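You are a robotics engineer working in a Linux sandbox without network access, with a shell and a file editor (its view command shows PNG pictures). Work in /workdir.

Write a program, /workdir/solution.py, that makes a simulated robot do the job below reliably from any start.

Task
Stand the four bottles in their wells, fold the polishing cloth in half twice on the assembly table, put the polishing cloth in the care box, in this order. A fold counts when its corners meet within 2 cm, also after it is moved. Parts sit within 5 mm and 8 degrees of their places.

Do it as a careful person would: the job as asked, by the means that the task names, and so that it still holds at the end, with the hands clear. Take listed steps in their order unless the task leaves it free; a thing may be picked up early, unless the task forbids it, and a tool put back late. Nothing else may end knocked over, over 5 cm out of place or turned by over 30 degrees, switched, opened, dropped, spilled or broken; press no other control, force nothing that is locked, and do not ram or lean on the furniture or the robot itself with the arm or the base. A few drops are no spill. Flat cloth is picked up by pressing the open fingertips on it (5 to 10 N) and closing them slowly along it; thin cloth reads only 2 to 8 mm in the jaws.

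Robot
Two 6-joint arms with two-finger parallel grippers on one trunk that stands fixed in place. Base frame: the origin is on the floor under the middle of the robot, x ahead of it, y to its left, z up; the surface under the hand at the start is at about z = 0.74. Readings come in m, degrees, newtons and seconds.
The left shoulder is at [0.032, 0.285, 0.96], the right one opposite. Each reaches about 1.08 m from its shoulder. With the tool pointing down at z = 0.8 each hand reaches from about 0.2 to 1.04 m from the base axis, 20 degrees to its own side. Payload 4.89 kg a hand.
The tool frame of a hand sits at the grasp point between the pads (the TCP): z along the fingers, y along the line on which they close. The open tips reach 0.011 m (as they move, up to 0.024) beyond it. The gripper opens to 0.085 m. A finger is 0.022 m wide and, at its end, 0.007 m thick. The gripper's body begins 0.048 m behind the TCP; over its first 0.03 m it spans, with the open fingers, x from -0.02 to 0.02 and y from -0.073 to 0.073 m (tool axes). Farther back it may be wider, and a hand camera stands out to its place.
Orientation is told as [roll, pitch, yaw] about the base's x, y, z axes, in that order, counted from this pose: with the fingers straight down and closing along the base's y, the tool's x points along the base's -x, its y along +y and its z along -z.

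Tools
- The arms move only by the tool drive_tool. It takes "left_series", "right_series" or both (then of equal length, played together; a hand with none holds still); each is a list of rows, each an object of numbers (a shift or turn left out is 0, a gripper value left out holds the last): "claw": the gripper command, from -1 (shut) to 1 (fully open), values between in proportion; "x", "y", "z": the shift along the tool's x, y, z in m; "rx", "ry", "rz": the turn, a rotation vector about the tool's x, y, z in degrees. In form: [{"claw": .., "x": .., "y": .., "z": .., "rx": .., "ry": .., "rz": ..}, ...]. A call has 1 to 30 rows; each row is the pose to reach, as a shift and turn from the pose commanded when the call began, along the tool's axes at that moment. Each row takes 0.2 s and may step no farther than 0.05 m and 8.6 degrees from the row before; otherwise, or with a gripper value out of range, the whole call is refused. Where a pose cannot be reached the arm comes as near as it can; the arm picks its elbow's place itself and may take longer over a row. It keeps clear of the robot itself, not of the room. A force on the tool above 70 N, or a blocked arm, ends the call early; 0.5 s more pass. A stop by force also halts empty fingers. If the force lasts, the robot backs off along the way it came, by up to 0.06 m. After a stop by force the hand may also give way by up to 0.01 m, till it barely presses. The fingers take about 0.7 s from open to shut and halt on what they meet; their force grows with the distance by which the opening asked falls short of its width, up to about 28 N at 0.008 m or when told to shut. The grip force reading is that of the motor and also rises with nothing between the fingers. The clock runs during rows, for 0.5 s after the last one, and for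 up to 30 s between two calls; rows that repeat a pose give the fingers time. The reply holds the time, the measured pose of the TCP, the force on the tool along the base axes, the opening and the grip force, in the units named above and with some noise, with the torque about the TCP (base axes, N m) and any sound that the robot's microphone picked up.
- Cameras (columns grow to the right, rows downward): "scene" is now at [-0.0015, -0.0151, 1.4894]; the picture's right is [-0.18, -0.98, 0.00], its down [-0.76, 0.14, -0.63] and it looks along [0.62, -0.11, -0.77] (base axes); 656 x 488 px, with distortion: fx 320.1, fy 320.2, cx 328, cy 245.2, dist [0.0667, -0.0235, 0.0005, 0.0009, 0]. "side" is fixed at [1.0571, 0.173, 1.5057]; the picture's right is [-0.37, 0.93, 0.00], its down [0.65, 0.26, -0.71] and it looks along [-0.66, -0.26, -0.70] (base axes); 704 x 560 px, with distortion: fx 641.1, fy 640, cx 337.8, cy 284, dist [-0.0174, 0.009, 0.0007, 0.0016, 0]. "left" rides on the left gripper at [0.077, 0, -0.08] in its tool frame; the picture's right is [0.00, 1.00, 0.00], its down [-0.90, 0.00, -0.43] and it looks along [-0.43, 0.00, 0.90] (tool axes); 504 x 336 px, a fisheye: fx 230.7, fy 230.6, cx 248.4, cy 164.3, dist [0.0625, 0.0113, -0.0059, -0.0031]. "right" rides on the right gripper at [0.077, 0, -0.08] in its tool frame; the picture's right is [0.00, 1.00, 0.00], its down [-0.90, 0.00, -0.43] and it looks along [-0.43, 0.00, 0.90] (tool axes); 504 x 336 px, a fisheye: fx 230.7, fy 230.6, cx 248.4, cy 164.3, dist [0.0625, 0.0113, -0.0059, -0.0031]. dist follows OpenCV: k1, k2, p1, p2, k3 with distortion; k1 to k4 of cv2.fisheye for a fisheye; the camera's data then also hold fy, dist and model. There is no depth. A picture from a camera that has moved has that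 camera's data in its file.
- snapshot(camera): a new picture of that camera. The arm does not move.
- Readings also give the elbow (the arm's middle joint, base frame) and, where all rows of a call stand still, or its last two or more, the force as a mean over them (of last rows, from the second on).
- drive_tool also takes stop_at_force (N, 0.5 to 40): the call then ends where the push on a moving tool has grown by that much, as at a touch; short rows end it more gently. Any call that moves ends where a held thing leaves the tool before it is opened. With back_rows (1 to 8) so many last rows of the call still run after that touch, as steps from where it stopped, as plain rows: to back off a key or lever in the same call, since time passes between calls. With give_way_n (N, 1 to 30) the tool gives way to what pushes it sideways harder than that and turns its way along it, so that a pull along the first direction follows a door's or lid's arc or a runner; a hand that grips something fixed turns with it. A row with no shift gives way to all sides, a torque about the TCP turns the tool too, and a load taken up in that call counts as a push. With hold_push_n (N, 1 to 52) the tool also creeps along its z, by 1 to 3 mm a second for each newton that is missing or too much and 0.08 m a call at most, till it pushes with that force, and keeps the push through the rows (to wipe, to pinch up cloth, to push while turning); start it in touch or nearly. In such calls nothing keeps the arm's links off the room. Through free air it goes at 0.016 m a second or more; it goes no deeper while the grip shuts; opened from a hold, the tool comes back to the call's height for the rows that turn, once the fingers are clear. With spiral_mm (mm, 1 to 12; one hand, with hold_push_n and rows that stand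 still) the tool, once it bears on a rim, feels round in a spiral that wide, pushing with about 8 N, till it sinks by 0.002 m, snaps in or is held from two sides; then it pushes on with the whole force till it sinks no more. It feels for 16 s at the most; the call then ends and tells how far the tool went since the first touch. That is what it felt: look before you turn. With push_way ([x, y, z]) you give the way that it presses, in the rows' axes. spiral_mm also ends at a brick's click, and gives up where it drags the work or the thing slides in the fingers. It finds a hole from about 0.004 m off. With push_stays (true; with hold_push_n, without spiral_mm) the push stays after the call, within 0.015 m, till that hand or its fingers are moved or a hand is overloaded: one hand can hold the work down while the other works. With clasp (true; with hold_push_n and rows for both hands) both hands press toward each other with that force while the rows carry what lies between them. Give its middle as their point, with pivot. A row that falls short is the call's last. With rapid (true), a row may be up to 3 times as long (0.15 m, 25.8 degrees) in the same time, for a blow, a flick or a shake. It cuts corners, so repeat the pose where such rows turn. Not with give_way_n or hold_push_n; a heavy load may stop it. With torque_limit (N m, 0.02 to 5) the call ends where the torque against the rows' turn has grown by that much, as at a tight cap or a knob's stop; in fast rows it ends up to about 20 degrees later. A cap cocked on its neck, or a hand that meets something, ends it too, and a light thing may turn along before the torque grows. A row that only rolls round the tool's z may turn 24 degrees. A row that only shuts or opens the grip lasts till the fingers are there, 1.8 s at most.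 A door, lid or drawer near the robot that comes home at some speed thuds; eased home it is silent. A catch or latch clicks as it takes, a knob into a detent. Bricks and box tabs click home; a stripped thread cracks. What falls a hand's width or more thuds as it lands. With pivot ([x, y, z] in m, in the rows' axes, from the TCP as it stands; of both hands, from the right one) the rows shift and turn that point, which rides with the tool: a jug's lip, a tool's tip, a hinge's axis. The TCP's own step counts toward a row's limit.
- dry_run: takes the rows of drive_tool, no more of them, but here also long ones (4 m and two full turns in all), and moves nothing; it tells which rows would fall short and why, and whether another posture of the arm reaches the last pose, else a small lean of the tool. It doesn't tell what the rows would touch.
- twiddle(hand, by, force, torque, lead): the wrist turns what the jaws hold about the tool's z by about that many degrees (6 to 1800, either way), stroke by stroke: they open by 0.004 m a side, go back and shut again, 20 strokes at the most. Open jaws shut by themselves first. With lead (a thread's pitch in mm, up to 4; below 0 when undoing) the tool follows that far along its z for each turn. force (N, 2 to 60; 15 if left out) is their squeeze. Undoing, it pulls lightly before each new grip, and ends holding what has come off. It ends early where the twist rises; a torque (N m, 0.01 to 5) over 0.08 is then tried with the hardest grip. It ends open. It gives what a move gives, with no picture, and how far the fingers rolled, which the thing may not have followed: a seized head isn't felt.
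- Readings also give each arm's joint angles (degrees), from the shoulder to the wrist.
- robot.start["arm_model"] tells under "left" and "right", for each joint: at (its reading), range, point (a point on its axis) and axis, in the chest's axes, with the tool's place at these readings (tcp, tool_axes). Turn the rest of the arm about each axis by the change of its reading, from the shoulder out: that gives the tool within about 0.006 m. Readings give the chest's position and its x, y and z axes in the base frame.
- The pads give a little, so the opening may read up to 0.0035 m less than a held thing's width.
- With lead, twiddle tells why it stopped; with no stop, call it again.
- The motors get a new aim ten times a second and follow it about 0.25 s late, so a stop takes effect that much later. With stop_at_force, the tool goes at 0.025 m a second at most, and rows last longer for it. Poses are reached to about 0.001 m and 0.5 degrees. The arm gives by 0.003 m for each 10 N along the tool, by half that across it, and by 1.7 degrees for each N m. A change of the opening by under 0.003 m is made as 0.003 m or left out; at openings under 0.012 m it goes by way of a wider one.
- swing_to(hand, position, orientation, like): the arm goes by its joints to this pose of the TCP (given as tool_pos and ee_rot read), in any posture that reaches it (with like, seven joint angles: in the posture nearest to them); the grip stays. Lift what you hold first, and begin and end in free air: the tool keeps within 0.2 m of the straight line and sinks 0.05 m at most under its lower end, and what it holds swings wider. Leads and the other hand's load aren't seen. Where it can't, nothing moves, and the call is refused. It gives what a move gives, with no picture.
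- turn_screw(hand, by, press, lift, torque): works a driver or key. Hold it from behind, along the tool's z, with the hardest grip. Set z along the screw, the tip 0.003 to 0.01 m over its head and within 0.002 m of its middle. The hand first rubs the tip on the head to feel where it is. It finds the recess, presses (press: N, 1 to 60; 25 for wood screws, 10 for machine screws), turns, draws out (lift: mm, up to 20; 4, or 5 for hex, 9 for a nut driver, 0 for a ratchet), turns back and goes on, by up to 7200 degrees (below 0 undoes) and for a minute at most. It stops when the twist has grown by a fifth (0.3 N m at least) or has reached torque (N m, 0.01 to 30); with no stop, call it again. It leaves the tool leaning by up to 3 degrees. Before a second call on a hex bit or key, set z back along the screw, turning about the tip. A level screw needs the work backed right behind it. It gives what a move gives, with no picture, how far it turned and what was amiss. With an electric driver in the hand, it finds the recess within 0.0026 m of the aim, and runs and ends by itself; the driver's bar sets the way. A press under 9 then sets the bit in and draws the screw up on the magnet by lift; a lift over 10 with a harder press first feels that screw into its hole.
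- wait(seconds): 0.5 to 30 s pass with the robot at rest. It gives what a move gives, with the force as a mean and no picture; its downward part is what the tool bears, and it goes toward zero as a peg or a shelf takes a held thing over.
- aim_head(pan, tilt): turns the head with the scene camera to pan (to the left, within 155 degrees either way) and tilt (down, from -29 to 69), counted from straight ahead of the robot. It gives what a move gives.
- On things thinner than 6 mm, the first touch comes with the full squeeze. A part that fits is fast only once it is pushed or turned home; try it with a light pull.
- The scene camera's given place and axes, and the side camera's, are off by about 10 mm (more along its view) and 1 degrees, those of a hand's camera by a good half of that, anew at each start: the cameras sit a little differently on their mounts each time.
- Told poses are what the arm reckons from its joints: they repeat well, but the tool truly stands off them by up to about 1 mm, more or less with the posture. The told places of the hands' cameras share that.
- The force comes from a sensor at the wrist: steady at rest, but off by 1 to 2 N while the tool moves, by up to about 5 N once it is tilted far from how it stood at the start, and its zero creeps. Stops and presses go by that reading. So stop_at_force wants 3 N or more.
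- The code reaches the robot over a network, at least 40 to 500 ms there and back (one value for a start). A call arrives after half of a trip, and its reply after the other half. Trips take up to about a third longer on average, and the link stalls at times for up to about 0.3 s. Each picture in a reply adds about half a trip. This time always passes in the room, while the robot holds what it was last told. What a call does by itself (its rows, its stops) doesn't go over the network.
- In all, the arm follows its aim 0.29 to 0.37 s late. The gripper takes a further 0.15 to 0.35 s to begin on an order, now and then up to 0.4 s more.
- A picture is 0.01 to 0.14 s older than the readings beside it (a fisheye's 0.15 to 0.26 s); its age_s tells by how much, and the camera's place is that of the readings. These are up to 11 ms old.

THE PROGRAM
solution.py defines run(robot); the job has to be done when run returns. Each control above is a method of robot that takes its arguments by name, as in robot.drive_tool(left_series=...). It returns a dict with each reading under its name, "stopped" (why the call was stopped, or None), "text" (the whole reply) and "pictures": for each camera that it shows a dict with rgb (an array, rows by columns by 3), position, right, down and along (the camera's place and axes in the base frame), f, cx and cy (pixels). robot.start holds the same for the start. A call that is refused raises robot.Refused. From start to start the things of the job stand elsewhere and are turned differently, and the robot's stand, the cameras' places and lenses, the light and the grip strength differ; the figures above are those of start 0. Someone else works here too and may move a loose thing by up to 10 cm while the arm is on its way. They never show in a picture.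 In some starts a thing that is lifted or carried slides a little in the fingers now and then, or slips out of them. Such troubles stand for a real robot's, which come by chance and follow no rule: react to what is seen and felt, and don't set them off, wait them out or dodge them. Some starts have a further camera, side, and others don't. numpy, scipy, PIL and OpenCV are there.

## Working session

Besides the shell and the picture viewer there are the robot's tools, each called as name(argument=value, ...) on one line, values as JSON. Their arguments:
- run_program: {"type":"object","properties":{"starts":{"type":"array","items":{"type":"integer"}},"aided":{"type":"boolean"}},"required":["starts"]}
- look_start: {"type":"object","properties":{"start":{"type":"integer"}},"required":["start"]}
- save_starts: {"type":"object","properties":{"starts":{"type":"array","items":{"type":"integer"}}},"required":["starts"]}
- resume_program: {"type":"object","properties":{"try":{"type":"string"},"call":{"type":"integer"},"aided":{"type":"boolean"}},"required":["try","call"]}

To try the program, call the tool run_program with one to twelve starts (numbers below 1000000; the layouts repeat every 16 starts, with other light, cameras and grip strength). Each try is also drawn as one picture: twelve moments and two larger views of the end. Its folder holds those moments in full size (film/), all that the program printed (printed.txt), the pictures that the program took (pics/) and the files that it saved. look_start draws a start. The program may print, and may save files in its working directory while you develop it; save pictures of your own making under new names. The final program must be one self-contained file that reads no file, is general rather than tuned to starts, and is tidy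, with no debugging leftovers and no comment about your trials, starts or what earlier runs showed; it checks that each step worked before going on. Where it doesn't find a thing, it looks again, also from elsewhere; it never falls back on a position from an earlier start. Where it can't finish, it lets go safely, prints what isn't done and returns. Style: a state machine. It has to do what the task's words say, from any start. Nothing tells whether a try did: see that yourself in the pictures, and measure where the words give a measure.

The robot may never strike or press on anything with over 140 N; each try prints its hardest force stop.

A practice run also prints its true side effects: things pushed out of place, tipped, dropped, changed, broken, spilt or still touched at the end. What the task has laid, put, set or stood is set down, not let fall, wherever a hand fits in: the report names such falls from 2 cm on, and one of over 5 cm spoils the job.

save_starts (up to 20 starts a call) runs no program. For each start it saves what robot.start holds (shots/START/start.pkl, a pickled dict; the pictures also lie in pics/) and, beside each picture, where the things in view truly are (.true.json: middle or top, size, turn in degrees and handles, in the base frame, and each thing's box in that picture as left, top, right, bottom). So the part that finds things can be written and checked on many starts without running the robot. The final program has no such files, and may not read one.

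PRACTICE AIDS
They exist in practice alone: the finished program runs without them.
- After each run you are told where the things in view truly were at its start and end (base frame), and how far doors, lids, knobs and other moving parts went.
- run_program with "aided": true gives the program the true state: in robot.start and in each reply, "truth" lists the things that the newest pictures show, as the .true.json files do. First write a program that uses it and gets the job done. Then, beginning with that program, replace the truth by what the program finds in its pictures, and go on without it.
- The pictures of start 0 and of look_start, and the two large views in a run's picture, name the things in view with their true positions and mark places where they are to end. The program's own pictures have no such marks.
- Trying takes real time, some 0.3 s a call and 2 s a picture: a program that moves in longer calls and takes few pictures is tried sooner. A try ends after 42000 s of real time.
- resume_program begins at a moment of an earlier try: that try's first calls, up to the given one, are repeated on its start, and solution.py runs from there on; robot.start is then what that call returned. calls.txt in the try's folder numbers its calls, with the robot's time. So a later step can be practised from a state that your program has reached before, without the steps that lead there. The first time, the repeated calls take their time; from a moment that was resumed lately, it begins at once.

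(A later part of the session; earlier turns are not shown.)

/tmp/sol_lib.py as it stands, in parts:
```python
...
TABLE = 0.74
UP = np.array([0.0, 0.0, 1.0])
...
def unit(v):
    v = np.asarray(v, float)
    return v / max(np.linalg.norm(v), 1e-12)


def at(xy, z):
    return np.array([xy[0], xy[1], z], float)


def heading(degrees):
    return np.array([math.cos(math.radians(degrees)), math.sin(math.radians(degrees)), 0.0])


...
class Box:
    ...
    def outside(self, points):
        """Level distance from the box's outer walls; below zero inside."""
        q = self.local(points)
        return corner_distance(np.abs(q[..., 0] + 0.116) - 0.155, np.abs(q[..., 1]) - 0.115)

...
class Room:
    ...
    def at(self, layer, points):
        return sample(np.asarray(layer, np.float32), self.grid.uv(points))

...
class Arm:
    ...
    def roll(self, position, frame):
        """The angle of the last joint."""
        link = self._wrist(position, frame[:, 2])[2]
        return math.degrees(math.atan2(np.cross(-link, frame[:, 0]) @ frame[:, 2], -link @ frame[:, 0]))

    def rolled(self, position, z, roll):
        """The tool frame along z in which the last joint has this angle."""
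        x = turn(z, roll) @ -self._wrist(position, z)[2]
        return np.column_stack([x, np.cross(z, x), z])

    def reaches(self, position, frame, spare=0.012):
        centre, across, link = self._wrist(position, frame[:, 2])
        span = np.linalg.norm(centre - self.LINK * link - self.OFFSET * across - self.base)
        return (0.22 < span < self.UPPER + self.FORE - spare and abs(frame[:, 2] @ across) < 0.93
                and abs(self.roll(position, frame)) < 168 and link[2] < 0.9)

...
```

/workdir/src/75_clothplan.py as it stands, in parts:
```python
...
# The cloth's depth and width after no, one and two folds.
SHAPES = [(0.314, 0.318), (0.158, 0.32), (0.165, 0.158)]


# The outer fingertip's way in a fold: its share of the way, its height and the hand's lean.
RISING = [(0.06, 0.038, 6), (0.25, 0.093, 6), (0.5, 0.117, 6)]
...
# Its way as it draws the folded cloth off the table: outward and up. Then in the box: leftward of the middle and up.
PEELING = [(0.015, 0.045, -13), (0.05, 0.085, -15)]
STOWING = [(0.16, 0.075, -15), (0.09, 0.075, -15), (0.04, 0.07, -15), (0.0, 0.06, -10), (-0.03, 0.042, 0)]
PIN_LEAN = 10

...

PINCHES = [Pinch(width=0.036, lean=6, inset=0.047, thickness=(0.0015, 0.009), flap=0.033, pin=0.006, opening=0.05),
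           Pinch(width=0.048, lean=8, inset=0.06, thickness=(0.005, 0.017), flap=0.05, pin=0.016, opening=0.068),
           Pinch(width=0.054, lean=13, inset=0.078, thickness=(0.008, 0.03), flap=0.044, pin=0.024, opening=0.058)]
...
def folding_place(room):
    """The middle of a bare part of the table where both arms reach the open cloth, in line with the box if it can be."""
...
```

```bash
cd /workdir; cat src/85_clothjob.py src/99_run.py; cat dev/build.sh dev/hooks.py dev/nobottles.py dev/harness.py dev/st0.py dev/e11.py dev/p.py
```

```text
class ClothStates(BottleStates):

    def find_cloth(self):
        """Look over the whole table for the cloth."""
        rig, room = self.rig, self.room
        for looks in FIRST_LOOKS:
            self.glide(looks, OPEN)
            shots = [rig.shot(arm) for arm in looks]
            room.map_table(shots)
            room.map_cloth(shots)
            if room.cloth_middle() is not None:
                self.cloth_at = room.cloth_middle()
                return self.inspect_cloth
        raise Trouble("the cloth is not seen")

    def look_at_cloth(self):
        """Both hands look down on the cloth, each from its own side."""
        rig, room = self.rig, self.room
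        for _ in range(3):
            self.glide({arm: within_reach(arm, at(self.cloth_at + 0.1 * side, 0.99), down_frame(side))
                        for arm, side in SIDES.items()}, OPEN)
            outline = Outline([rig.shot(arm) for arm in SIDES], TABLE + 0.004, self.cloth_at, 0.36, room.others(None))
            aimed, self.cloth_at = self.cloth_at, outline.middle
            if np.linalg.norm(outline.middle - aimed) < 0.04:
                break
        return outline

    def inspect_cloth(self):
        """Judge from the cloth's outline what is to be done with it next."""
        room = self.room
        self.outline = self.look_at_cloth()
        self.corners = self.outline.oblong(AHEAD)
        folds = folds_of(self.corners)
        on_table = (room.support(self.outline.ring) == TABLE).mean() > 0.97
        if on_table and folds in (0, self.folds) and self.fold_is_true(folds):
            self.folds = folds
            return (self.first_fold, self.second_fold, self.check_box)[folds]
        self.folds, self.lower = 0, []
        return self.spread_cloth

    def fold_is_true(self, folds):
        """Whether, by the outline, the corners just laid over meet those that were seen beneath them."""
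        lower, self.lower, errors = self.lower, [], [0.0]
        for corner, toward in lower:
            offsets = self.corners - corner
            near = np.argmin(np.linalg.norm(offsets, axis=1))
            spine = max((offsets[near - 1], offsets[(near + 1) % 4]), key=lambda offset: offset @ toward)
            errors.append(np.linalg.norm(offsets[near]))
            errors.append(2 * (spine @ toward - SHAPES[folds][folds - 1]) if folds else 0.0)
        self.errors = errors
        return max(errors) < 0.03

    def pinch(self, poses, newtons):
        """Press the open fingertips down at these poses and close them. Gives what each hand then holds."""
        rig = self.rig
        idle = {arm: rig.force(arm)[2] for arm in poses}
        rig.go({arm: [(position + 0.016 * UP, frame)] for arm, (position, frame) in poses.items()})
        rig.move({arm: [pose] for arm, pose in poses.items()}, step=0.008)
        for _ in range(4):
            excess = {arm: rig.force(arm)[2] - idle[arm] - newtons for arm in poses}
            if max(map(abs, excess.values())) < 2.5:
                break
            rig.move({arm: [rig.shifted(arm, np.clip(excess[arm] / 2500, -0.002, 0.008) * UP)] for arm in poses})
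        self.pinching = list(poses)
        rig.grip({arm: 0.0 for arm in poses}, lift=0.0012)
        return {arm: rig.width(arm) for arm in poses}

    def carry(self, ways, **options):
        """Move hands that hold the cloth, and check that they still do."""
        self.rig.go(ways, **options)
        if min(self.rig.width(arm) for arm in ways) < 0.0012:
            raise Trouble("the cloth has left the fingers")

    def release(self, opening, rise=0.0):
        rig, arms = self.rig, self.pinching
        rig.grip({arm: opening for arm in arms}, lift=rise)
        self.pinching = []
        rig.go({arm: [rig.shifted(arm, 0.09 * UP)] for arm in arms})

    def pinch_tips(self, tips, outward):
        """Look at each tip from close by, then pinch it. False if the cloth no longer lies as it did."""
        rig, room = self.rig, self.room
        poses = {arm: tip_pose(room, arm, tip, outward[arm]) for arm, tip in tips.items()}
        self.glide({arm: (position + 0.075 * UP, frame) for arm, (position, frame) in poses.items()}, TIP_OPENING)
        for arm, tip in tips.items():
            floor = poses[arm][0][2] - tip_reach(TIP_OPENING)
            near = [t for t in Outline([rig.shot(arm)], floor + 0.007, tip.point, 0.15, room.others(None)).tips()
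                    if np.linalg.norm(t.point - tip.point) < 0.025 and angle(t.out, tip.out) < 40]
            poses[arm] = tip_pose(room, arm, near[0], outward[arm]) if near else None
            if poses[arm] is None:
                return False
        if min(self.pinch(poses, 4.0).values()) < 0.0012:
            raise Trouble("a tip of the cloth was missed")
        return True

    def spread_cloth(self):
        """Take two neighbouring corners, let the cloth hang from them, and draw it out flat on the table."""
        rig = self.rig
        tips = choose_tips(self.room, self.outline)
        if tips is None:
            return self.drag_cloth
        if not self.pinch_tips(tips, SIDES):
            return self.inspect_cloth
        place = folding_place(self.room)
        span = np.linalg.norm(rig.told[LEFT][0] - rig.told[RIGHT][0])
        start, rise = (rig.told[LEFT][0] + rig.told[RIGHT][0]) / 2, 0.1 * UP
        hang, swing = at(place - 0.24 * AHEAD, 1.09), wrap(90 - bearing(rig.told[LEFT][0] - rig.told[RIGHT][0]))
        ways = {}
        for arm, side in SIDES.items():
            position, frame = rig.told[arm]
            twist = wrap(bearing(side) - bearing(frame[:, 0]))
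            ways[arm] = [(position + rise, frame)] + [
                (start + rise + (hang - start - rise) * [s, s, math.sqrt(s)] + turn(UP, s * swing) @ (position - start) * 0.98,
                 turn(UP, s * twist) @ frame) for s in (0.25, 0.5, 0.75, 1.0)]
        self.carry(ways)
        taut = rig.move({arm: [(hang + (CLOTH / 2 - 0.005) * side, down_frame(side))] for arm, side in SIDES.items()},
                        step=0.005, stop_at_force=3)
        span = np.linalg.norm(rig.told[LEFT][0] - rig.told[RIGHT][0])
        self.span = span, taut
        self.carry({arm: [(at(place + x * AHEAD + span / 2 * side, z), down_frame(side)) for x, z in LAYING]
                    for arm, side in SIDES.items()})
        self.release(0.04, rise=0.004)
        self.cloth_at = place
        return self.inspect_cloth

    def drag_cloth(self):
        raise Trouble("drag")

    def pinch_edge(self, ends, out):
        """Pinch the edge that faces out, each arm near the corner given to it, with its camera toward that corner.

        False if the cloth no longer lies as it did."""
        rig, pinch = self.rig, PINCHES[self.folds]
        self.glide({arm: (position + 0.045 * UP, frame) for arm, (corner, side) in ends.items()
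                    for position, frame in [edge_pose(corner - pinch.inset * side, out, side, pinch)]}, pinch.width)
        poses = {}
        for arm, (corner, side) in ends.items():
            outline = Outline([rig.shot(arm)], TABLE + 0.004 + 0.003 * self.folds, corner, 0.15)
            corner, blunt = outline.corner(corner, unit(out + side), 0.018)
            point = outline.edge(corner - pinch.inset * side, out) if blunt < 0.018 else None
            if point is None:
                return False
            poses[arm] = edge_pose(point, out, side, pinch)
        for width in self.pinch(poses, 7.0).values():
            if not pinch.thickness[0] < width < pinch.thickness[1]:
                raise Trouble("the fingers have not all the layers of the cloth's edge")
        return True

    def lay_down(self, pins, out):
        """Set each outer fingertip on its pin's place and keep it there while the other finger lets the flap fall."""
        rig, pinch = self.rig, PINCHES[self.folds]
        self.carry({arm: [finger_pose(point, out, side, PIN_LEAN, rig.width(arm))] for arm, (point, side) in pins.items()},
                   step=0.012)
        for _ in range(3):
            steps = {}
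            for arm, (point, side) in pins.items():
                widths = [rig.width(arm), *np.linspace(max(0.013, rig.width(arm) + 0.004), pinch.opening, 9)]
                steps[arm] = [(*finger_pose(point, out, side, PIN_LEAN, width), asked)
                              for width, asked in zip(widths + widths[-1:], widths[1:] + 2 * widths[-1:])]
            if not rig.play(steps):
                break
        self.pinching = []
        rig.go({arm: [rig.shifted(arm, 0.09 * UP)] for arm in pins})

    def fold(self, hands, toward, aside):
        """Lay the edge that faces toward over the one opposite.

        Each hand has the corner that it carries, the corner that this is to meet, and the side that they are on."""
        rig, pinch = self.rig, PINCHES[self.folds]
        if not self.pinch_edge({arm: (upper, side) for arm, (upper, _, side) in hands.items()}, toward):
            return self.inspect_cloth
        starts = {arm: rig.told[arm][0] for arm in hands}
        lowers = {arm: lower for arm, (_, lower, _) in hands.items()}

        def pin(arm):
            return at(lowers[arm] + pinch.flap * toward - pinch.inset * hands[arm][2] + aside, TABLE + pinch.pin)

        def arc(marks, raised):
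            return {arm: [finger_pose(at(starts[arm] + share * (pin(arm) - starts[arm]), TABLE + raised + z), toward,
                                      hands[arm][2], lean, rig.width(arm)) for share, z, lean in marks] for arm in hands}

        self.carry(arc(RISING, 0.0), pause=1)
        for arm, (_, lower, side) in hands.items():
            outline = Outline([rig.shot(arm)], TABLE + 0.004 + 0.003 * self.folds, lower, 0.13)
            lowers[arm] = outline.corner(lower, unit(side - toward), 0.045)[0]
            if lowers[arm] is None:
                raise Trouble("the lower corner of the cloth is not seen")
        self.carry(arc(SINKING, pinch.pin), step=0.03)
        self.lay_down({arm: (pin(arm), hands[arm][2]) for arm in hands}, toward)
        self.folds += 1
        self.lower = [(lower, toward) for lower in lowers.values()]
        self.cloth_at = self.cloth_at - CLOTH / 4 * toward
        return self.inspect_cloth

    def first_fold(self):
        """Both hands bring the far edge onto the near one.

        The upper layer is set a little to the left, as it will be the inner one of the second fold."""
        near_right, far_right, far_left, near_left = self.corners
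        left = unit(far_left + near_left - far_right - near_right)
        return self.fold({LEFT: (far_left, near_left, left), RIGHT: (far_right, near_right, -left)},
                         np.cross(left, UP), 0.005 * left)

    def second_fold(self):
        """The right hand brings the right edge onto the left one, so that the new crease faces the box."""
        near_right, _, _, near_left = self.corners
        right = unit(near_right - near_left)
        self.glide({LEFT: PARK[LEFT]})
        return self.fold({RIGHT: (near_right, near_left, np.cross(right, UP))}, right, np.zeros(3))

    def check_box(self):
        """Before the cloth is taken up, see that the box and the bottles are where they were."""
        self.glide({LEFT: PARK[LEFT]})
        return self.stow_cloth if self.bottles_stand(self.look(RIGHT, self.room.box.point(-0.1, 0, 0), 1.1)) else self.survey

    def stow_cloth(self):
        """Pinch the middle of the last crease and draw the cloth, low and flat, over the rim onto the floor of the box."""
        rig, box, pinch = self.rig, self.room.box, PINCHES[2]
        near_right, far_right, _, _ = self.corners
        ahead = unit(far_right - near_right)
        right = np.cross(ahead, UP)
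        if not self.pinch_edge({RIGHT: (near_right, -ahead)}, right):
            return self.inspect_cloth
        start, width, (ahead_in_box, left) = rig.told[RIGHT][0], rig.width(RIGHT), box.axes.T[:2]
        middle = box.floor + (pinch.inset - CLOTH / 4) * ahead_in_box
        self.carry({RIGHT: [finger_pose(at(start + x * right, TABLE + z), -right, -ahead, lean, width)
                            for x, z, lean in PEELING]
                    + [finger_pose(middle + y * left + z * UP, left, -ahead_in_box, lean, width)
                       for y, z, lean in STOWING]}, step=0.03)
        self.lay_down({RIGHT: (middle + (pinch.flap - CLOTH / 4) * left + pinch.pin * UP, -ahead_in_box)}, left)
        self.cloth_at = box.floor * [1, 1, 0]
        return self.check_result

    def check_result(self):
        """See that the cloth lies folded within the box, and the bottles still stand in their wells."""
        room = self.room
        shot = self.look(RIGHT, room.box.point(-0.12, 0, 0), 1.08)
        outline = Outline([shot], BOX_FLOOR + 0.015, self.cloth_at, 0.3, room.others(None))
        self.corners = outline.oblong(room.box.axes[:, 0])
        self.stowed = room.box.outside(outline.ring).max() < 0 and folds_of(self.corners) == 2
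        return self.finish
class Job(ClothStates):
    def finish(self):
        self.glide(PARK)
        return None

    def recover(self):
        rig = self.rig
        if self.pinching:
            return None
        if self.held is not None and rig.width(RIGHT) > 0.02:
            rig.move({RIGHT: [rig.shifted(RIGHT, 0.03 * UP)]})
            return self.set_bottle_down
        self.held = None
        rig.move({RIGHT: [(at(rig.told[RIGHT][0], max(0.95, rig.told[RIGHT][0][2])), rig.told[RIGHT][1])]})
        return self.survey


def run(robot):
    job = Job(robot)
    state, troubles = job.calibrate, 0
    for _ in range(60):
        try:
            state = state()
        except Trouble as trouble:
            print("trouble:", trouble)
            troubles += 1
            state = job.recover if troubles < 3 else None
        if state is None:
            break
#!/bin/bash
# usage: build.sh [extra files appended]
cd /workdir; for f in src/*.py; do cat $f; echo; echo; done | python3 -c "import sys; sys.stdout.write(sys.stdin.read().rstrip()+'\n')" > solution.py
for f in "$@"; do cat $f >> solution.py; done
python3 -B -c "import solution"; wc -l solution.py


# ======== dev hooks
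import pickle, time, traceback
np.set_printoptions(precision=4, suppress=True, linewidth=250)
_N = [0]; _CALLS = [0]
def _truth(rig, name):
    for t in rig.reply.get('truth', []) or []:
        if t['name'].startswith(name): return t
class _Spy:
    def __init__(s, r): s.r = r; s.start = r.start; s.Refused = r.Refused
    def __getattr__(s, n):
        f = getattr(s.r, n)
        def g(**k):
            _CALLS[0] += 1; return f(**k)
        return g
_init = Rig.__init__
Rig.__init__ = lambda self, robot: _init(self, _Spy(robot))
def _picture(self, arm):
    r = self.robot.snapshot(camera=arm.name); p = r['pictures'][arm.name]; _N[0] += 1
    if r.get('truth') is not None: self.reply['truth'] = r['truth']
    pickle.dump((p, r.get('truth'), {k: v for k, v in self.reply.items() if k not in ('pictures', 'arm_model')}, {a.name: f for a, f in self.fix.items()}, {a.name: f for a, f in self.tint.items()}), open('p%03d_%s.pkl' % (_N[0], arm.name), 'wb'))
    return p
Rig.picture = _picture
def _hands(rig, arms): return ' '.join('%s(%.0f %.0f %.0f)F(%.1f %.1f %.1f)w%.1f' % (a.name[0], *((rig.pose(a)[0] - [0, 0, .74]) * 1000), *rig.force(a), rig.width(a) * 1000) for a in arms)
_play = Rig.play
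_VERB = [False]
def _dplay(self, steps, **o):
    s = _play(self, steps, **o)
    if s or o or _VERB[0]: print('      play', o, _hands(self, steps), (s or '')[:70])
    return s
Rig.play = _dplay
def _cloth(rig):
    t = _truth(rig, 'polishing cloth')
    if not t: return ''
    c = np.array(t['own_corners'])
    return 'CLOTH %s open %.2f top %.3f' % (' '.join('(%.0f %.0f %.0f)' % tuple((p - [0, 0, 0.74]) * 1000) for p in c), t['lies_open'], t['top_z'])
def _rel(job, tag=''):
    t = _truth(job.rig, 'polishing cloth')
    if not t: return
    c = np.array(t['own_corners']) * 1000
    half = max(np.linalg.norm((c[a] - c[b])[:2]) for a in range(4) for b in range(a)) > 120
    pairs = [(a, b) for a in range(4) for b in range(4) if a != b and np.linalg.norm((c[a] - c[b])[:2]) < 120 and (c[a, 2], a) > (c[b, 2], b)]
    low = np.argsort(c[:, 2])
    show = sorted(pairs, key=lambda p: -c[p[0], 1]) if half else [(a, low[0]) for a in low[:0:-1]]
    print('  ==', tag, *['c%d-c%d %s' % (a, b, (c[a] - c[b]).round()) for a, b in show], 'max %.0f' % max([0] + [np.linalg.norm((c[a] - c[b])[:2]) for a, b in pairs]), _cloth(job.rig))
_T0 = time.time()
def _wrap(cls, name, state):
    f = getattr(cls, name)
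    @functools.wraps(f)
    def g(self, *a, **k):
        if state: print('[%5.0f real, t %5.1f, call %d, pic %d] %s %s' % (time.time() - _T0, self.rig.reply['time_s'], _CALLS[0], _N[0], name, self.kind.name if self.kind and 'bottle' in name else ''), flush=True)
        _VERB[0] = name in ('pinch', 'lay_down')
        try: r = f(self, *a, **k)
        finally:
            _VERB[0] = False
            if name == 'lay_down': _rel(self)
            if name in ('pinch', 'carry', 'release'): print('    %s call %d pic %d' % (name, _CALLS[0], _N[0]), _hands(self.rig, self.pinching), _cloth(self.rig))
        if name == 'survey':
            print('   box', self.room.box.origin, '%.1f' % self.room.box.yaw, *['| %s %s t%.0f m%.2f' % (n, b.middle, b.tilt, b.match) for n, b in self.room.bottles.items()])
        if name == 'choose_bottle' and r.__name__ == 'take_bottle': print('   ', self.kind.name, 'slant', self.grasp.slant, 'merit %.3f w %.3f' % (self.grasp.merit, self.grasp.width), self.grasp.pose[0], to_rpy(self.grasp.pose[1]).round())
        if name == 'check_hold':
            t = _truth(self.rig, self.kind.name + ' bottle'); b = from_tool(self.held, self.rig.pose(RIGHT)); fd = self.found
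            print('    hold pic %d' % _N[0], 'found-planned', ((fd.foot - self.grasp.held.foot) * 1000).round(1), '%.1f deg m%.2f' % (angle(fd.axis, self.grasp.held.axis), fd.match), 'ADOPTED' if fd is self.held else '', 'w %.4f' % self.rig.width(RIGHT), ('err', ((b.middle - t['centre']) * 1000).round(1), t['tilt'], round(b.tilt, 1)) if t else '')
        if name == 'lower_into_well' and hasattr(self, 'felt'): print('    felt', self.felt); del self.felt
        if name == 'check_well': print('     m%.2f' % self.room.bottles[self.kind.name].match)
        if name in ('inspect_cloth', 'check_result'):
            print('    seen', None if self.corners is None else (' '.join('(%.0f %.0f)' % tuple(p[:2] * 1000) for p in self.corners), (sides_of(self.corners) * 1000).round()), 'area %.4f' % self.outline.area, 'errors', (np.array(getattr(self, 'errors', [])) * 1000).round(), 'stowed', self.stowed, _cloth(self.rig))
        if name == 'spread_cloth': print('    span', getattr(self, 'span', None))
        if name == 'fold': print('    lower', [(c[:2] * 1000).round() for c, _ in self.lower])
        return r
    setattr(cls, name, g)
_HELP = ['check_hold', 'lower_into_well', 'pinch', 'carry', 'release', 'lay_down', 'fold', 'look_at_cloth']
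for _n in {n for c in Job.__mro__ if c not in (object, Handling) for n, v in vars(c).items() if callable(v) and not n.startswith('_') and v.__code__.co_argcount == 1} | set(_HELP):
    _wrap(Job, _n, _n not in _HELP)
Job.choose_bottle = lambda self: self.find_cloth
Job.bottles_stand = lambda self, shot: True


# ======== quick harness for resumed cloth states (aided)
def setup(robot, folds=0):
    job = Job(robot); rig, room = job.rig, job.room
    rig.rest(); rig.told = {arm: rig.pose(arm) for arm in (LEFT, RIGHT)}
    job.cloth_at = at(_truth(rig, 'polishing cloth')['centre'], 0)
    job.glide({arm: within_reach(arm, at(job.cloth_at + 0.1 * side, 0.99), down_frame(side)) for arm, side in SIDES.items()}, OPEN)
    for arm in SIDES:
        p = rig.picture(arm); rig.fix[arm] = calibrate_mount(p); rig.tint[arm] = TINT[arm.name]
    room.box = room.board = Box(BOX, 0.0); room.table[:] = True; job.folds = folds
    return job
def cl(job, tag): print('  %-6s' % tag, ' '.join('%s(%.0f %.0f %.0f)w%.1f' % (a.name[0], *((job.rig.pose(a)[0] - [0, 0, .74]) * 1000), job.rig.width(a) * 1000) for a in job.pinching), _cloth(job.rig)[6:])
def tilted(tip, toward, side, lean):
    frame = turn(np.cross(UP, toward), lean) @ down_frame(side)
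    return tip - 0.024 * frame[:, 2], frame
TINT={'left': [0.06561098992824554, -0.16331490874290466], 'right': [0.09298286586999893, -0.19735872745513916]}
BOX=(0.686,-0.335)

FOLDS = 0; STOP = ['second_fold']
def run(robot):
    job = setup(robot, FOLDS); job.fold_is_true = lambda f: True
    state = job.inspect_cloth
    while state is not None and state.__name__ not in STOP + ['spread_cloth']: state = state()
def _claim():
    import glob, os
    for f in sorted(glob.glob('/workdir/dev/queue/*.q')):
        try: os.rename(f, f + '.done')
        except OSError: continue
        s = open(f + '.done').read(); print('QUEUE', os.path.basename(f), time.strftime('%H:%M:%S')); exec(s, globals()); return
    raise SystemExit('no queue')
_run = run
def run(robot):
    _claim(); _run(robot); print('END', time.strftime('%H:%M:%S'))
```

```bash
cd /workdir; cat dev/e13.py; ls -t dev/queue | head -8; for f in $(ls -t dev/queue/* | head -6); do echo "--- $f"; cat $f; done; ls runs | tail -12
```

```text
def corners(rig): return np.array(_truth(rig, 'polishing cloth')['own_corners'])
def nudge(job, out, side, floor, depths, w=0.02, inset=0.025, lean=0, z=0.002):
    rig = job.rig; c = corners(rig)
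    edge = out * ((c @ out).max() + 0.0025) + side * ((c @ side).mean() - inset)
    frame = turn(np.cross(UP, out), lean) @ down_frame(out)
    def pose(d, h): return at(edge - d * out, floor + h) - tip_reach(w) * frame[:, 2] + 0.011 * frame[:, 0], frame
    job.glide({RIGHT: pose(-0.006, 0.07)}, w)
    rig.go({RIGHT: [pose(-0.006, z + 0.01), pose(-0.006, z)]}, step=0.02)
    for d in depths:
        rig.go({RIGHT: [pose(d, z)]}, step=0.004); _rel(job, 'nudge %s' % d)
    rig.go({RIGHT: [pose(d - 0.008, z), pose(d - 0.008, 0.07)]}, pause=2); _rel(job, 'up'); rig.picture(RIGHT)
def drag(job, back, z, gaps):
    rig = job.rig; c = corners(rig); top = c[np.argmax(c[:, 2])]; frame = down_frame(-AHEAD)
    def pose(p, z): return at(p, BOX_FLOOR + z + 0.024), frame
    spot = top + [back[0], -back[1], 0]
    job.glide({RIGHT: pose(spot, 0.06)}, 0.0)
    rig.go({RIGHT: [pose(spot, 0.035)]}); rig.go({RIGHT: [pose(spot, z)]}, step=0.008)
    for gy in gaps:
        goal = at([spot[0], BOX[1] + 0.112 - gy - back[1]], 0)
        rig.go({RIGHT: [pose(goal, z)]}, step=0.008); _rel(job, 'slid %s' % gy)
    rig.go({RIGHT: [pose(goal, 0.1)]}, pause=2); _rel(job, 'up'); rig.picture(RIGHT)
def run(robot):
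    job = Job(robot); rig = job.rig; job.folds = 2
    rig.rest(); rig.told = {arm: rig.pose(arm) for arm in (LEFT, RIGHT)}; _rel(job, 'before')
    PROG(job)
h2a.q.done
h2b.q.done
h1a.q.done
h1b.q.done
h1c.q.done
h1d.q.done
g2b.q.done
g2a.q.done
--- dev/queue/h2a.q.done
FOLDS=2; STOP=['finish']; Job.check_box=lambda self:(self.glide({LEFT: PARK[LEFT]}), self.stow_cloth)[1]; Job.check_box.__name__='check_box'; PEELING=[(0.015,0.04,5),(0.05,0.085,30)]; STOWING=[(0.16,0.075,35),(0.09,0.075,35),(0.04,0.07,35),(0.0,0.06,30),(-0.03,0.042,20)]
--- dev/queue/h2b.q.done
FOLDS=2; STOP=['finish']; Job.check_box=lambda self:(self.glide({LEFT: PARK[LEFT]}), self.stow_cloth)[1]; Job.check_box.__name__='check_box'; PEELING=[(0.015,0.04,5),(0.05,0.085,30)]; STOWING=[(0.16,0.075,35),(0.09,0.075,35),(0.04,0.07,35),(0.0,0.06,30),(-0.03,0.042,20)]
--- dev/queue/h1a.q.done
FOLDS=2; STOP=['finish']; Job.check_box=lambda self:(self.glide({LEFT: PARK[LEFT]}), self.stow_cloth)[1]; Job.check_box.__name__='check_box'; PEELING=[(0.015,0.045,-13),(0.04,0.085,-15),(0.06,0.11,-15)]; STOWING=[(0.16,0.115,-15),(0.09,0.115,-15),(0.04,0.11,-15),(0.0,0.09,-10),(-0.025,0.055,0)]
--- dev/queue/h1b.q.done
FOLDS=2; STOP=['finish']; Job.check_box=lambda self:(self.glide({LEFT: PARK[LEFT]}), self.stow_cloth)[1]; Job.check_box.__name__='check_box'; PEELING=[(0.015,0.045,-13),(0.04,0.085,-15),(0.06,0.11,-15)]; STOWING=[(0.16,0.115,-15),(0.09,0.115,-15),(0.04,0.11,-15),(0.0,0.09,-10),(-0.025,0.055,0)]
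--- dev/queue/h1c.q.done
FOLDS=2; STOP=['finish']; Job.check_box=lambda self:(self.glide({LEFT: PARK[LEFT]}), self.stow_cloth)[1]; Job.check_box.__name__='check_box'; PEELING=[(0.015,0.045,-13),(0.04,0.085,-15),(0.06,0.11,-15)]; STOWING=[(0.16,0.115,-15),(0.09,0.115,-15),(0.04,0.11,-15),(0.0,0.09,-10),(-0.025,0.055,0)]; PINCHES[2].inset=0.094
--- dev/queue/h1d.q.done
FOLDS=2; STOP=['finish']; Job.check_box=lambda self:(self.glide({LEFT: PARK[LEFT]}), self.stow_cloth)[1]; Job.check_box.__name__='check_box'; PEELING=[(0.015,0.045,-13),(0.04,0.085,-15),(0.06,0.11,-15)]; STOWING=[(0.16,0.115,-15),(0.09,0.115,-15),(0.04,0.11,-15),(0.0,0.09,-10),(-0.025,0.055,0)]; PINCHES[2].inset=0.094
039_start0
040_start0
041_start0
042_start0
043_start0
044_start0
045_start0
046_start0
047_start0
048_start0
049_start0
050_start0
```

```bash
cd /workdir; ls -lt dev/queue | head -30; for r in 046 047 048 049 050; do echo "#### $r"; grep -E "QUEUE|==|seen|play" runs/${r}_start0/printed.txt | cut -c1-260 | tail -22; done
```

```text
total 56
-rw-r--r-- 1 agent agent 272 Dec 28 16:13 h2a.q.done
-rw-r--r-- 1 agent agent 272 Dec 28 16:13 h2b.q.done
-rw-r--r-- 1 agent agent 296 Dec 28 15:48 h1a.q.done
-rw-r--r-- 1 agent agent 296 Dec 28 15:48 h1b.q.done
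-rw-r--r-- 1 agent agent 320 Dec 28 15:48 h1c.q.done
-rw-r--r-- 1 agent agent 320 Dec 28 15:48 h1d.q.done
-rw-r--r-- 1 agent agent 125 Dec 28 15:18 g2b.q.done
-rw-r--r-- 1 agent agent 125 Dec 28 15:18 g2a.q.done
-rw-r--r-- 1 agent agent 128 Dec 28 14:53 g1a.q.done
-rw-r--r-- 1 agent agent 129 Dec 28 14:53 g1b.q.done
-rw-r--r-- 1 agent agent  16 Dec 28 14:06 f2a.q.done
-rw-r--r-- 1 agent agent  16 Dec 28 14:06 f2b.q.done
-rw-r--r-- 1 agent agent   5 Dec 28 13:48 f1a.q.done
-rw-r--r-- 1 agent agent   5 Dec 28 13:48 f1b.q.done
#### 046
QUEUE h1b.q 15:55:12
    seen ('(449 102) (613 105) (617 262) (458 261)', array([164., 157., 159., 159.])) area 0.0263 errors [] stowed False CLOTH (450 246 26) (456 250 3) (455 250 9) (459 262 17) open 0.28 top 0.778
      play {} r(530 112 39)F(0.0 0.5 -0.4)w54.3 
      play {} r(530 112 26)F(-1.9 -0.9 7.5)w54.7 
      play {} r(530 114 32)F(-0.2 4.3 13.6)w12.7 
  ==  c0-c1 [-16. -30.  18.] c3-c1 [ 3.  2. 14.] c2-c1 [ 0. -6.  6.] max 37 CLOTH (431 -301 37) (447 -271 19) (447 -277 25) (450 -269 33) open 0.27 top 0.794
    seen None area 0.0263 errors [] stowed False CLOTH (431 -301 37) (447 -271 19) (447 -277 25) (450 -269 33) open 0.27 top 0.794
#### 047
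QUEUE h1c.q 16:01:42
    seen ('(452 99) (614 103) (613 263) (453 261)', array([161., 160., 160., 163.])) area 0.0254 errors [] stowed False CLOTH (458 253 22) (449 245 3) (456 254 8) (459 261 14) open 0.27 top 0.784
      play {} r(549 112 39)F(0.4 0.7 -0.1)w54.3 
      play {} r(549 112 26)F(-1.8 -0.9 7.2)w54.7 
      play {} r(549 114 31)F(-1.8 3.5 14.6)w12.7 
  ==  c0-c1 [-4. -8. 17.] c3-c1 [ 9. 11. 12.] c2-c1 [4. 4. 5.] max 23 CLOTH (444 -285 36) (448 -277 19) (452 -273 24) (457 -266 31) open 0.26 top 0.794
    seen ('(467 -434) (616 -406) (606 -240) (440 -284)', array([152., 166., 171., 152.])) area 0.0254 errors [] stowed True CLOTH (444 -285 36) (448 -277 19) (452 -273 24) (457 -266 31) open 0.26 top 0.794
#### 048
QUEUE h1d.q 16:07:46
    seen ('(449 102) (613 105) (617 262) (457 261)', array([164., 157., 160., 159.])) area 0.0263 errors [] stowed False CLOTH (450 246 26) (456 250 3) (455 250 9) (459 262 17) open 0.28 top 0.778
      play {} r(544 112 39)F(0.1 0.4 -0.2)w54.3 
      play {} r(544 112 26)F(-0.8 -0.5 7.5)w54.7 
      play {} r(545 114 32)F(-2.1 2.6 14.8)w12.3 
  ==  c0-c1 [-12. -21.  18.] c3-c1 [ 2.  3. 15.] c2-c1 [-1. -1.  6.] max 28 CLOTH (440 -294 37) (452 -273 19) (451 -274 25) (454 -270 34) open 0.28 top 0.794
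    seen None area 0.0263 errors [] stowed False CLOTH (440 -294 37) (452 -273 19) (451 -274 25) (454 -270 34) open 0.28 top 0.794
#### 049
QUEUE h2a.q 16:13:40
    seen ('(452 99) (614 103) (613 263) (453 261)', array([161., 160., 160., 163.])) area 0.0254 errors [] stowed False CLOTH (458 253 22) (449 245 3) (456 254 8) (459 261 14) open 0.27 top 0.784
      play {} r(533 112 39)F(0.4 0.8 -0.2)w54.3 
      play {} r(533 112 26)F(-1.4 -0.6 6.7)w54.7 
      play {} r(535 112 32)F(1.6 -2.9 15.6)w14.8 
  ==  c0-c1 [-1.  6. 17.] c3-c1 [10. 18. 12.] c2-c1 [6. 6. 5.] max 21 CLOTH (448 -260 36) (449 -266 19) (455 -260 24) (459 -248 31) open 0.26 top 0.797
    seen ('(449 -413) (611 -409) (607 -253) (444 -254)', array([162., 156., 163., 159.])) area 0.0254 errors [] stowed True CLOTH (448 -260 36) (449 -266 19) (455 -260 24) (459 -248 31) open 0.26 top 0.797
#### 050
QUEUE h2b.q 16:19:47
    seen ('(449 102) (614 105) (617 262) (457 261)', array([164., 157., 160., 159.])) area 0.0263 errors [] stowed False CLOTH (450 246 26) (456 250 3) (455 250 9) (459 262 17) open 0.28 top 0.778
      play {} r(530 112 39)F(0.1 0.4 -0.3)w54.3 
      play {} r(530 112 27)F(-1.3 -0.7 7.1)w54.7 
      play {} r(530 114 31)F(0.5 3.5 13.3)w14.1 
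  ==  c0-c1 [-10.  -4.  18.] c3-c1 [ 2. 11. 13.] c2-c1 [ 0. -2.  6.] max 19 CLOTH (433 -285 37) (443 -281 19) (443 -283 25) (445 -270 32) open 0.26 top 0.796
    seen ('(451 -432) (616 -408) (597 -255) (428 -282)', array([166., 154., 171., 152.])) area 0.0263 errors [] stowed True CLOTH (433 -285 37) (443 -281 19) (443 -283 25) (445 -270 32) open 0.26 top 0.796
```

```bash
cd /workdir; grep -l "drag(" dev/queue/* | tail -5 | while read f; do echo "--- $f"; cat $f; done; for r in 041 042 043 044; do echo "#### $r"; grep -E "QUEUE|==|play" runs/${r}_start0/printed.txt | cut -c1-230 | tail -16; done
```

```text
#### 041
QUEUE g1a.q 15:08:46
  == before c0-c1 [-11. -10.  19.] c3-c1 [ 4.  7. 15.] c2-c1 [-1. -1.  6.] max 23 CLOTH (442 -275 38) (453 -265 19) (452 -266 25) (457 -258 34) open 0.27 top 0.794
[-0.2  0.2  1.1]  == pressed c0-c1 [-11. -10.  16.] c3-c1 [ 3.  6. 15.] c2-c1 [-1. -1.  6.] max 21 CLOTH (442 -275 35) (453 -265 19) (452 -266 25) (456 -259 34) open 0.27 top 0.794
[ 0.  -0.8  0.9]  == slid None 0.02 c0-c1 [-12.  -9.  16.] c3-c1 [ 5.  6. 14.] c2-c1 [-1. -2.  6.] max 23 CLOTH (444 -241 35) (456 -232 19) (455 -234 25) (461 -226 33) open 0.27 top 0.791
[ 0.1 -1.3  1.1]  == slid None 0.01 c3-c1 [ 5.  0. 18.] c0-c1 [-12.  -7.  16.] c2-c1 [-2. -1.  5.] max 18 CLOTH (445 -232 35) (457 -225 19) (455 -226 24) (462 -225 37) open 0.27 top 0.791
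[-0.3 -1.   1.2]  == slid None 0.002 c3-c1 [ 7.  0. 23.] c0-c1 [-12.  -1.  16.] c2-c1 [-1.  0.  5.] max 19 CLOTH (445 -226 35) (457 -225 19) (456 -225 24) (464 -225 42) open 0.26 top 0.789
[ 0.4 -1.5  0.5]  == slid None -0.004 c3-c1 [ 7.  0. 24.] c0-c1 [-12.  -1.  18.] c2-c1 [-1. -1.  6.] max 19 CLOTH (445 -225 36) (457 -224 18) (456 -225 24) (464 -224 42) open 0.25 top 0.790
  == up c3-c1 [ 8.  0. 30.] c0-c1 [-12.   0.  25.] c2-c1 [-1.  0.  6.] max 20 CLOTH (445 -225 43) (457 -225 18) (456 -225 24) (465 -225 48) open 0.26 top 0.791
#### 042
QUEUE g1b.q 15:11:49
  == before c0-c1 [-11. -10.  19.] c3-c1 [ 4.  7. 15.] c2-c1 [-1. -1.  6.] max 23 CLOTH (442 -275 38) (453 -265 19) (452 -266 25) (457 -258 34) open 0.27 top 0.794
[-0.6  0.   3.1]  == pressed c3-c1 [ 3.  6. 16.] c0-c1 [-11. -11.  16.] c2-c1 [-1. -2.  6.] max 22 CLOTH (442 -276 35) (453 -265 19) (452 -267 25) (456 -259 35) open 0.27 top 0.793
[ 0.3 -2.1  2.9]  == slid None 0.02 c0-c1 [-11. -11.  17.] c3-c1 [ 4.  5. 15.] c2-c1 [-1. -2.  6.] max 22 CLOTH (443 -244 36) (454 -233 19) (453 -235 25) (458 -228 34) open 0.26 top 0.793
[ 0.  -2.3  3.1]  == slid None 0.01 c3-c1 [ 4.  0. 17.] c0-c1 [-11. -10.  16.] c2-c1 [-1. -2.  6.] max 18 CLOTH (443 -235 35) (454 -225 19) (453 -227 25) (458 -225 36) open 0.26 top 0.792
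[-0.1 -3.2  2.9]  == slid None 0.002 c3-c1 [ 6. -1. 24.] c0-c1 [-10.  -3.  18.] c2-c1 [-1. -1.  6.] max 16 CLOTH (444 -227 36) (454 -224 18) (453 -225 24) (460 -225 42) open 0.26 top 0.791
[ 0.5 -3.1  2.8]  == slid None -0.004 c3-c1 [ 5.  0. 24.] c0-c1 [-11.  -1.  19.] c2-c1 [-2.  0.  6.] max 16 CLOTH (444 -223 37) (455 -222 18) (453 -222 24) (460 -222 42) open 0.25 top 0.790
  == up c3-c1 [ 8.  0. 30.] c0-c1 [-9. -2. 27.] c2-c1 [-1. -1.  6.] max 17 CLOTH (445 -224 45) (454 -222 18) (453 -223 24) (462 -222 48) open 0.26 top 0.792
#### 043
QUEUE g2a.q 15:25:27
  == before c0-c1 [ 9.  8. 19.] c3-c1 [10. 16. 11.] c2-c1 [7. 9. 5.] max 19 CLOTH (458 253 22) (449 245 3) (456 254 8) (459 261 14) open 0.27 top 0.784
  == nudge 0.006 c0-c1 [ 9.  7. 19.] c3-c1 [10. 11. 11.] c2-c1 [7. 8. 5.] max 15 CLOTH (458 252 22) (449 245 3) (456 253 8) (459 256 14) open 0.27 top 0.784
  == nudge 0.012 c0-c1 [ 9.  7. 19.] c3-c1 [11.  7. 11.] c2-c1 [7. 6. 5.] max 13 CLOTH (457 250 22) (448 243 3) (455 249 8) (459 250 14) open 0.27 top 0.784
  == nudge 0.018 c0-c1 [ 9.  5. 19.] c3-c1 [11.  4. 11.] c2-c1 [7. 3. 5.] max 12 CLOTH (457 244 22) (448 239 3) (455 242 8) (459 243 14) open 0.26 top 0.784
  == nudge 0.024 c0-c1 [ 9.  5. 18.] c3-c1 [12.  4. 11.] c2-c1 [8. 4. 5.] max 13 CLOTH (456 238 21) (447 233 3) (455 237 8) (459 237 14) open 0.27 top 0.785
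  == up c0-c1 [ 8.  7. 19.] c3-c1 [12. 13. 12.] c2-c1 [7. 7. 5.] max 18 CLOTH (454 241 22) (446 234 3) (453 241 8) (458 247 15) open 0.27 top 0.784
  == nudge 0.006 c0-c1 [ 1.  8. 20.] c3-c1 [ 6. 14. 13.] c2-c1 [1. 9. 6.] max 15 CLOTH (454 241 22) (453 233 2) (454 242 8) (459 247 15) open 0.27 top 0.784
  == nudge 0.012 c0-c1 [ 0.  8. 20.] c3-c1 [ 3. 15. 12.] c2-c1 [0. 9. 5.] max 15 CLOTH (458 241 22) (458 233 2) (458 242 7) (461 248 14) open 0.26 top 0.784
  == nudge 0.018 c0-c1 [ 0.  8. 20.] c3-c1 [ 2. 16. 13.] c2-c1 [ 0. 10.  5.] max 16 CLOTH (464 241 22) (464 233 2) (464 243 7) (466 249 15) open 0.26 top 0.784
  == up c0-c1 [ 2.  8. 20.] c3-c1 [ 7. 16. 12.] c2-c1 [2. 9. 5.] max 17 CLOTH (457 242 23) (455 234 3) (457 243 8) (462 250 15) open 0.27 top 0.784
#### 044
QUEUE g2b.q 15:35:48
  == before c0-c1 [-6. -4. 23.] c3-c1 [ 3. 12. 14.] c2-c1 [-1.  0.  6.] max 18 CLOTH (450 246 26) (456 250 3) (455 250 9) (459 262 17) open 0.28 top 0.778
  == nudge 0.006 c0-c1 [-6. -4. 22.] c3-c1 [ 3.  7. 13.] c2-c1 [-1.  0.  6.] max 14 CLOTH (450 246 25) (456 250 3) (455 250 9) (459 257 16) open 0.27 top 0.778
  == nudge 0.012 c0-c1 [-6. -4. 22.] c3-c1 [ 4.  4. 13.] c2-c1 [-1.  0.  5.] max 13 CLOTH (450 244 25) (456 248 3) (455 248 8) (460 252 16) open 0.27 top 0.778
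  == nudge 0.018 c0-c1 [-7. -4. 23.] c3-c1 [ 4.  2. 14.] c2-c1 [-1. -1.  5.] max 13 CLOTH (449 240 26) (456 244 3) (455 243 8) (460 246 17) open 0.27 top 0.778
  == nudge 0.024 c0-c1 [-8. -4. 22.] c3-c1 [ 4.  2. 13.] c2-c1 [-1. -1.  5.] max 13 CLOTH (447 234 25) (455 238 3) (454 237 8) (459 240 16) open 0.27 top 0.778
  == up c0-c1 [-8. -5. 22.] c3-c1 [ 4.  7. 16.] c2-c1 [-2.  1.  5.] max 17 CLOTH (447 236 25) (455 241 3) (453 242 8) (459 248 19) open 0.28 top 0.778
  == nudge 0.006 c0-c1 [-2. -5. 21.] c3-c1 [ 4.  7. 16.] c2-c1 [-2.  1.  5.] max 13 CLOTH (453 236 24) (455 241 3) (453 242 8) (459 248 19) open 0.27 top 0.778
  == nudge 0.012 c0-c1 [ 1. -4. 21.] c3-c1 [ 2.  9. 16.] c2-c1 [0. 1. 5.] max 13 CLOTH (460 236 24) (459 240 3) (459 241 8) (461 249 19) open 0.27 top 0.778
  == nudge 0.018 c0-c1 [ 2. -4. 22.] c3-c1 [ 2.  9. 17.] c2-c1 [0. 2. 6.] max 13 CLOTH (467 236 25) (465 240 3) (465 242 9) (467 249 20) open 0.27 top 0.779
  == up c0-c1 [-7. -5. 16.] c3-c1 [ 3. 10. 14.] c2-c1 [-1.  2.  5.] max 18 CLOTH (450 236 19) (457 241 3) (456 243 8) (460 251 17) open 0.28 top 0.777
```

```bash
cd /workdir; cp -r src dev/src_v2; python3 - <<'EOF'
import re
def sub(path, old, new, count=1):
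    s = open(path).read()
    assert s.count(old) >= 1, (path, old)
    open(path, 'w').write(s.replace(old, new, count))

# ---- cloth plan
p = 'src/75_clothplan.py'
sub(p, '''SHAPES = [(0.314, 0.318), (0.158, 0.32), (0.165, 0.158)]


''', '''SHAPES = [(0.314, 0.318), (0.158, 0.32), (0.162, 0.158)]
''')
sub(p, '''PEELING = [(0.015, 0.045, -13), (0.05, 0.085, -15)]
STOWING = [(0.16, 0.075, -15), (0.09, 0.075, -15), (0.04, 0.07, -15), (0.0, 0.06, -10), (-0.03, 0.042, 0)]
''', '''PEELING = [(0.015, 0.04, 5), (0.05, 0.085, 30)]
STOWING = [(0.16, 0.075, 35), (0.09, 0.075, 35), (0.04, 0.07, 35), (0.0, 0.06, 30), (-0.03, 0.042, 20)]
# One hand's way as it draws the cloth out by a tip: along the way, from the middle of the folding place, and up.
DRAWING = [(-0.27, 1.22), (-0.22, 1.12), (-0.1, 0.98), (0.04, 0.85), (0.17, 0.775)]
''')
sub(p, 'flap=0.033, pin=0.006', 'flap=0.031, pin=0.006')
sub(p, 'flap=0.05, pin=0.016', 'flap=0.055, pin=0.016')
s = open(p).read()
s += '''

def drawing_way(room, arm, pose):
    """The poses in which one hand draws the hanging cloth out over the folding place, crosswise if there is room."""
    place, points = folding_place(room), room.grid.points(TABLE)
    bare = room.table & (room.clutter == 0) & (room.box.outside(points) > 0.04)
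    for way in (-90, 90, -60, 60, -30, 30, 0):
        for shift in (0.0, 0.06, 0.12, -0.06):
            middle = place + shift * unit(place - room.box.floor * [1, 1, 0])
            spots = [at(middle + along * heading(way), z) for along, z in DRAWING]
            poses = [(spot, arm.rolled(spot, -UP, arm.roll(*pose))) for spot in spots]
            if room.at(bare, np.array(spots)).min() > 0.9 and all(arm.reaches(*p, spare=0.02) for p in poses):
                return poses
    return None
'''
open(p, 'w').write(s)
EOF
cat dev/t_held.py dev/t_reach.py; ls runs | head -40; ls runs/015_start0 | head -20
```

```text
import sys,time; sys.path.insert(0,'/workdir/dev')
from data import *
S=lib()
for run,ns,k in (('014_start0',(7,8),0),('014_start0',(12,13),1),('014_start0',(17,18),2),('014_start0',(22,23),3),('014_start1',(7,8),0),('014_start1',(12,13),2),('014_start1',(20,21,22),3)):
    K=S.KINDS[k]; g=S.Bottle(K,[0,0,max(K.height-0.038,0.058)],[0,0,-1]) if ns[0]!=20 else S.Bottle(K,[0.0314,0,0.0448],[-0.766,0,-0.643])
    for n in ns:
        sh,t,l=rshot(S,run,n,True); o=[]; t0=time.time()
        for gg in (g,g.moved(np.eye(3),g.axis*0.008),g.moved(S.turn([0,1,0],12),g.axis*0.003)):
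            b=S.find_held(sh,gg); o.append('%s %.1f m%.2f'%(((b.foot-g.foot)[[0,2]]*1000).round(1),S.angle(b.axis,g.axis),b.match))
        tt=tr(t,K.name); W=S.from_tool(S.find_held(sh,g),(np.array(l['right_tool_pos']),S.rpy(*l['right_ee_rot'])))
        print(run,n,K.name,' | '.join(o),((W.middle-tt['centre'])*1000).round(1),'%.1fs'%(time.time()-t0))
import sys; sys.path.insert(0,'/workdir/dev')
from data import *
S=lib(); globals().update({k:v for k,v in vars(S).items() if not k.startswith('_')})
for tx,ty in sorted({(.76,-.14),(.81,-.29),(.86,-.09),(.86,-.19),(.76,-.09),(.66,-.29),(.76,-.24),(.71,-.24),(.71,-.09),(.66,-.09),(.86,-.29)}):
    room=Room(); room.box=room.board=Box((tx-0.074,ty-0.195),0.0); P=room.grid.points(TABLE)
    room.table=(P[...,0]>tx-0.39)&(P[...,0]<tx+0.39)&(abs(P[...,1]-ty)<0.75)
    p=folding_place(room); bad=[]
    def chk(n,arm,pose):
        if not arm.reaches(*pose): bad.append('%s(roll %.0f)'%(n,arm.roll(*pose)))
        return round(arm.roll(*pose))
    for arm,side in SIDES.items():
        for x,z in LAYING+[(-0.24,1.09)]: chk('lay%s'%arm.name[0],arm,(at(p+x*AHEAD+0.14*side,z),down_frame(side)))
    r=[]
    for arm,side in SIDES.items():
        r.append([m for m in range(140,260,5) if arm.reaches(*edge_pose(p+m/1000*AHEAD+0.11*side,AHEAD,side,PINCHES[0]),spare=0.004)][-1:])
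    for dy in(-0.16,0,0.13):
        for sw in (-8,8): r.append(chk('f2',RIGHT,finger_pose(at(p-0.1*AHEAD+dy*LEFTWARD,0.75+0.12*(dy==0)),turn(UP,sw)@-LEFTWARD,-AHEAD,8,0.01)))
    for y,z,lean in STOWING: r.append(chk('stow',RIGHT,finger_pose(room.box.floor+y*LEFTWARD+z*UP,LEFTWARD,-AHEAD,lean,0.01)))
    r.append(chk('sq',RIGHT,(room.box.point(-0.22,0.07,0.8),down_frame(np.array([-1,1,0.])))))
    print(tx,ty,p[:2],'off %.3f'%(p[0]-0.08-room.box.floor[0]),bad,r)
002_start0
003_start0
003_start2
004_start0
005_start0
006_start0
007_start0
008_start0
009_start0
010_start0
011_start0
012_start0
013_start17
013_start19
013_start20
013_start21
013_start22
013_start23
013_start26
013_start27
013_start28
013_start29
013_start30
013_start31
014_start0
014_start1
015_start0
016_start0
017_start0
018_start0
019_start0
020_start0
021_start0
022_start0
023_start0
024_start0
025_start0
026_start0
027_start0
028_start0
calls.txt
film
film.png
p001_left.pkl
p002_right.pkl
p003_right.pkl
p004_right.pkl
p005_right.pkl
p006_right.pkl
p007_right.pkl
p008_right.pkl
p009_right.pkl
p010_right.pkl
p011_right.pkl
p012_right.pkl
p013_right.pkl
p014_right.pkl
p015_right.pkl
p016_right.pkl
p017_right.pkl
```

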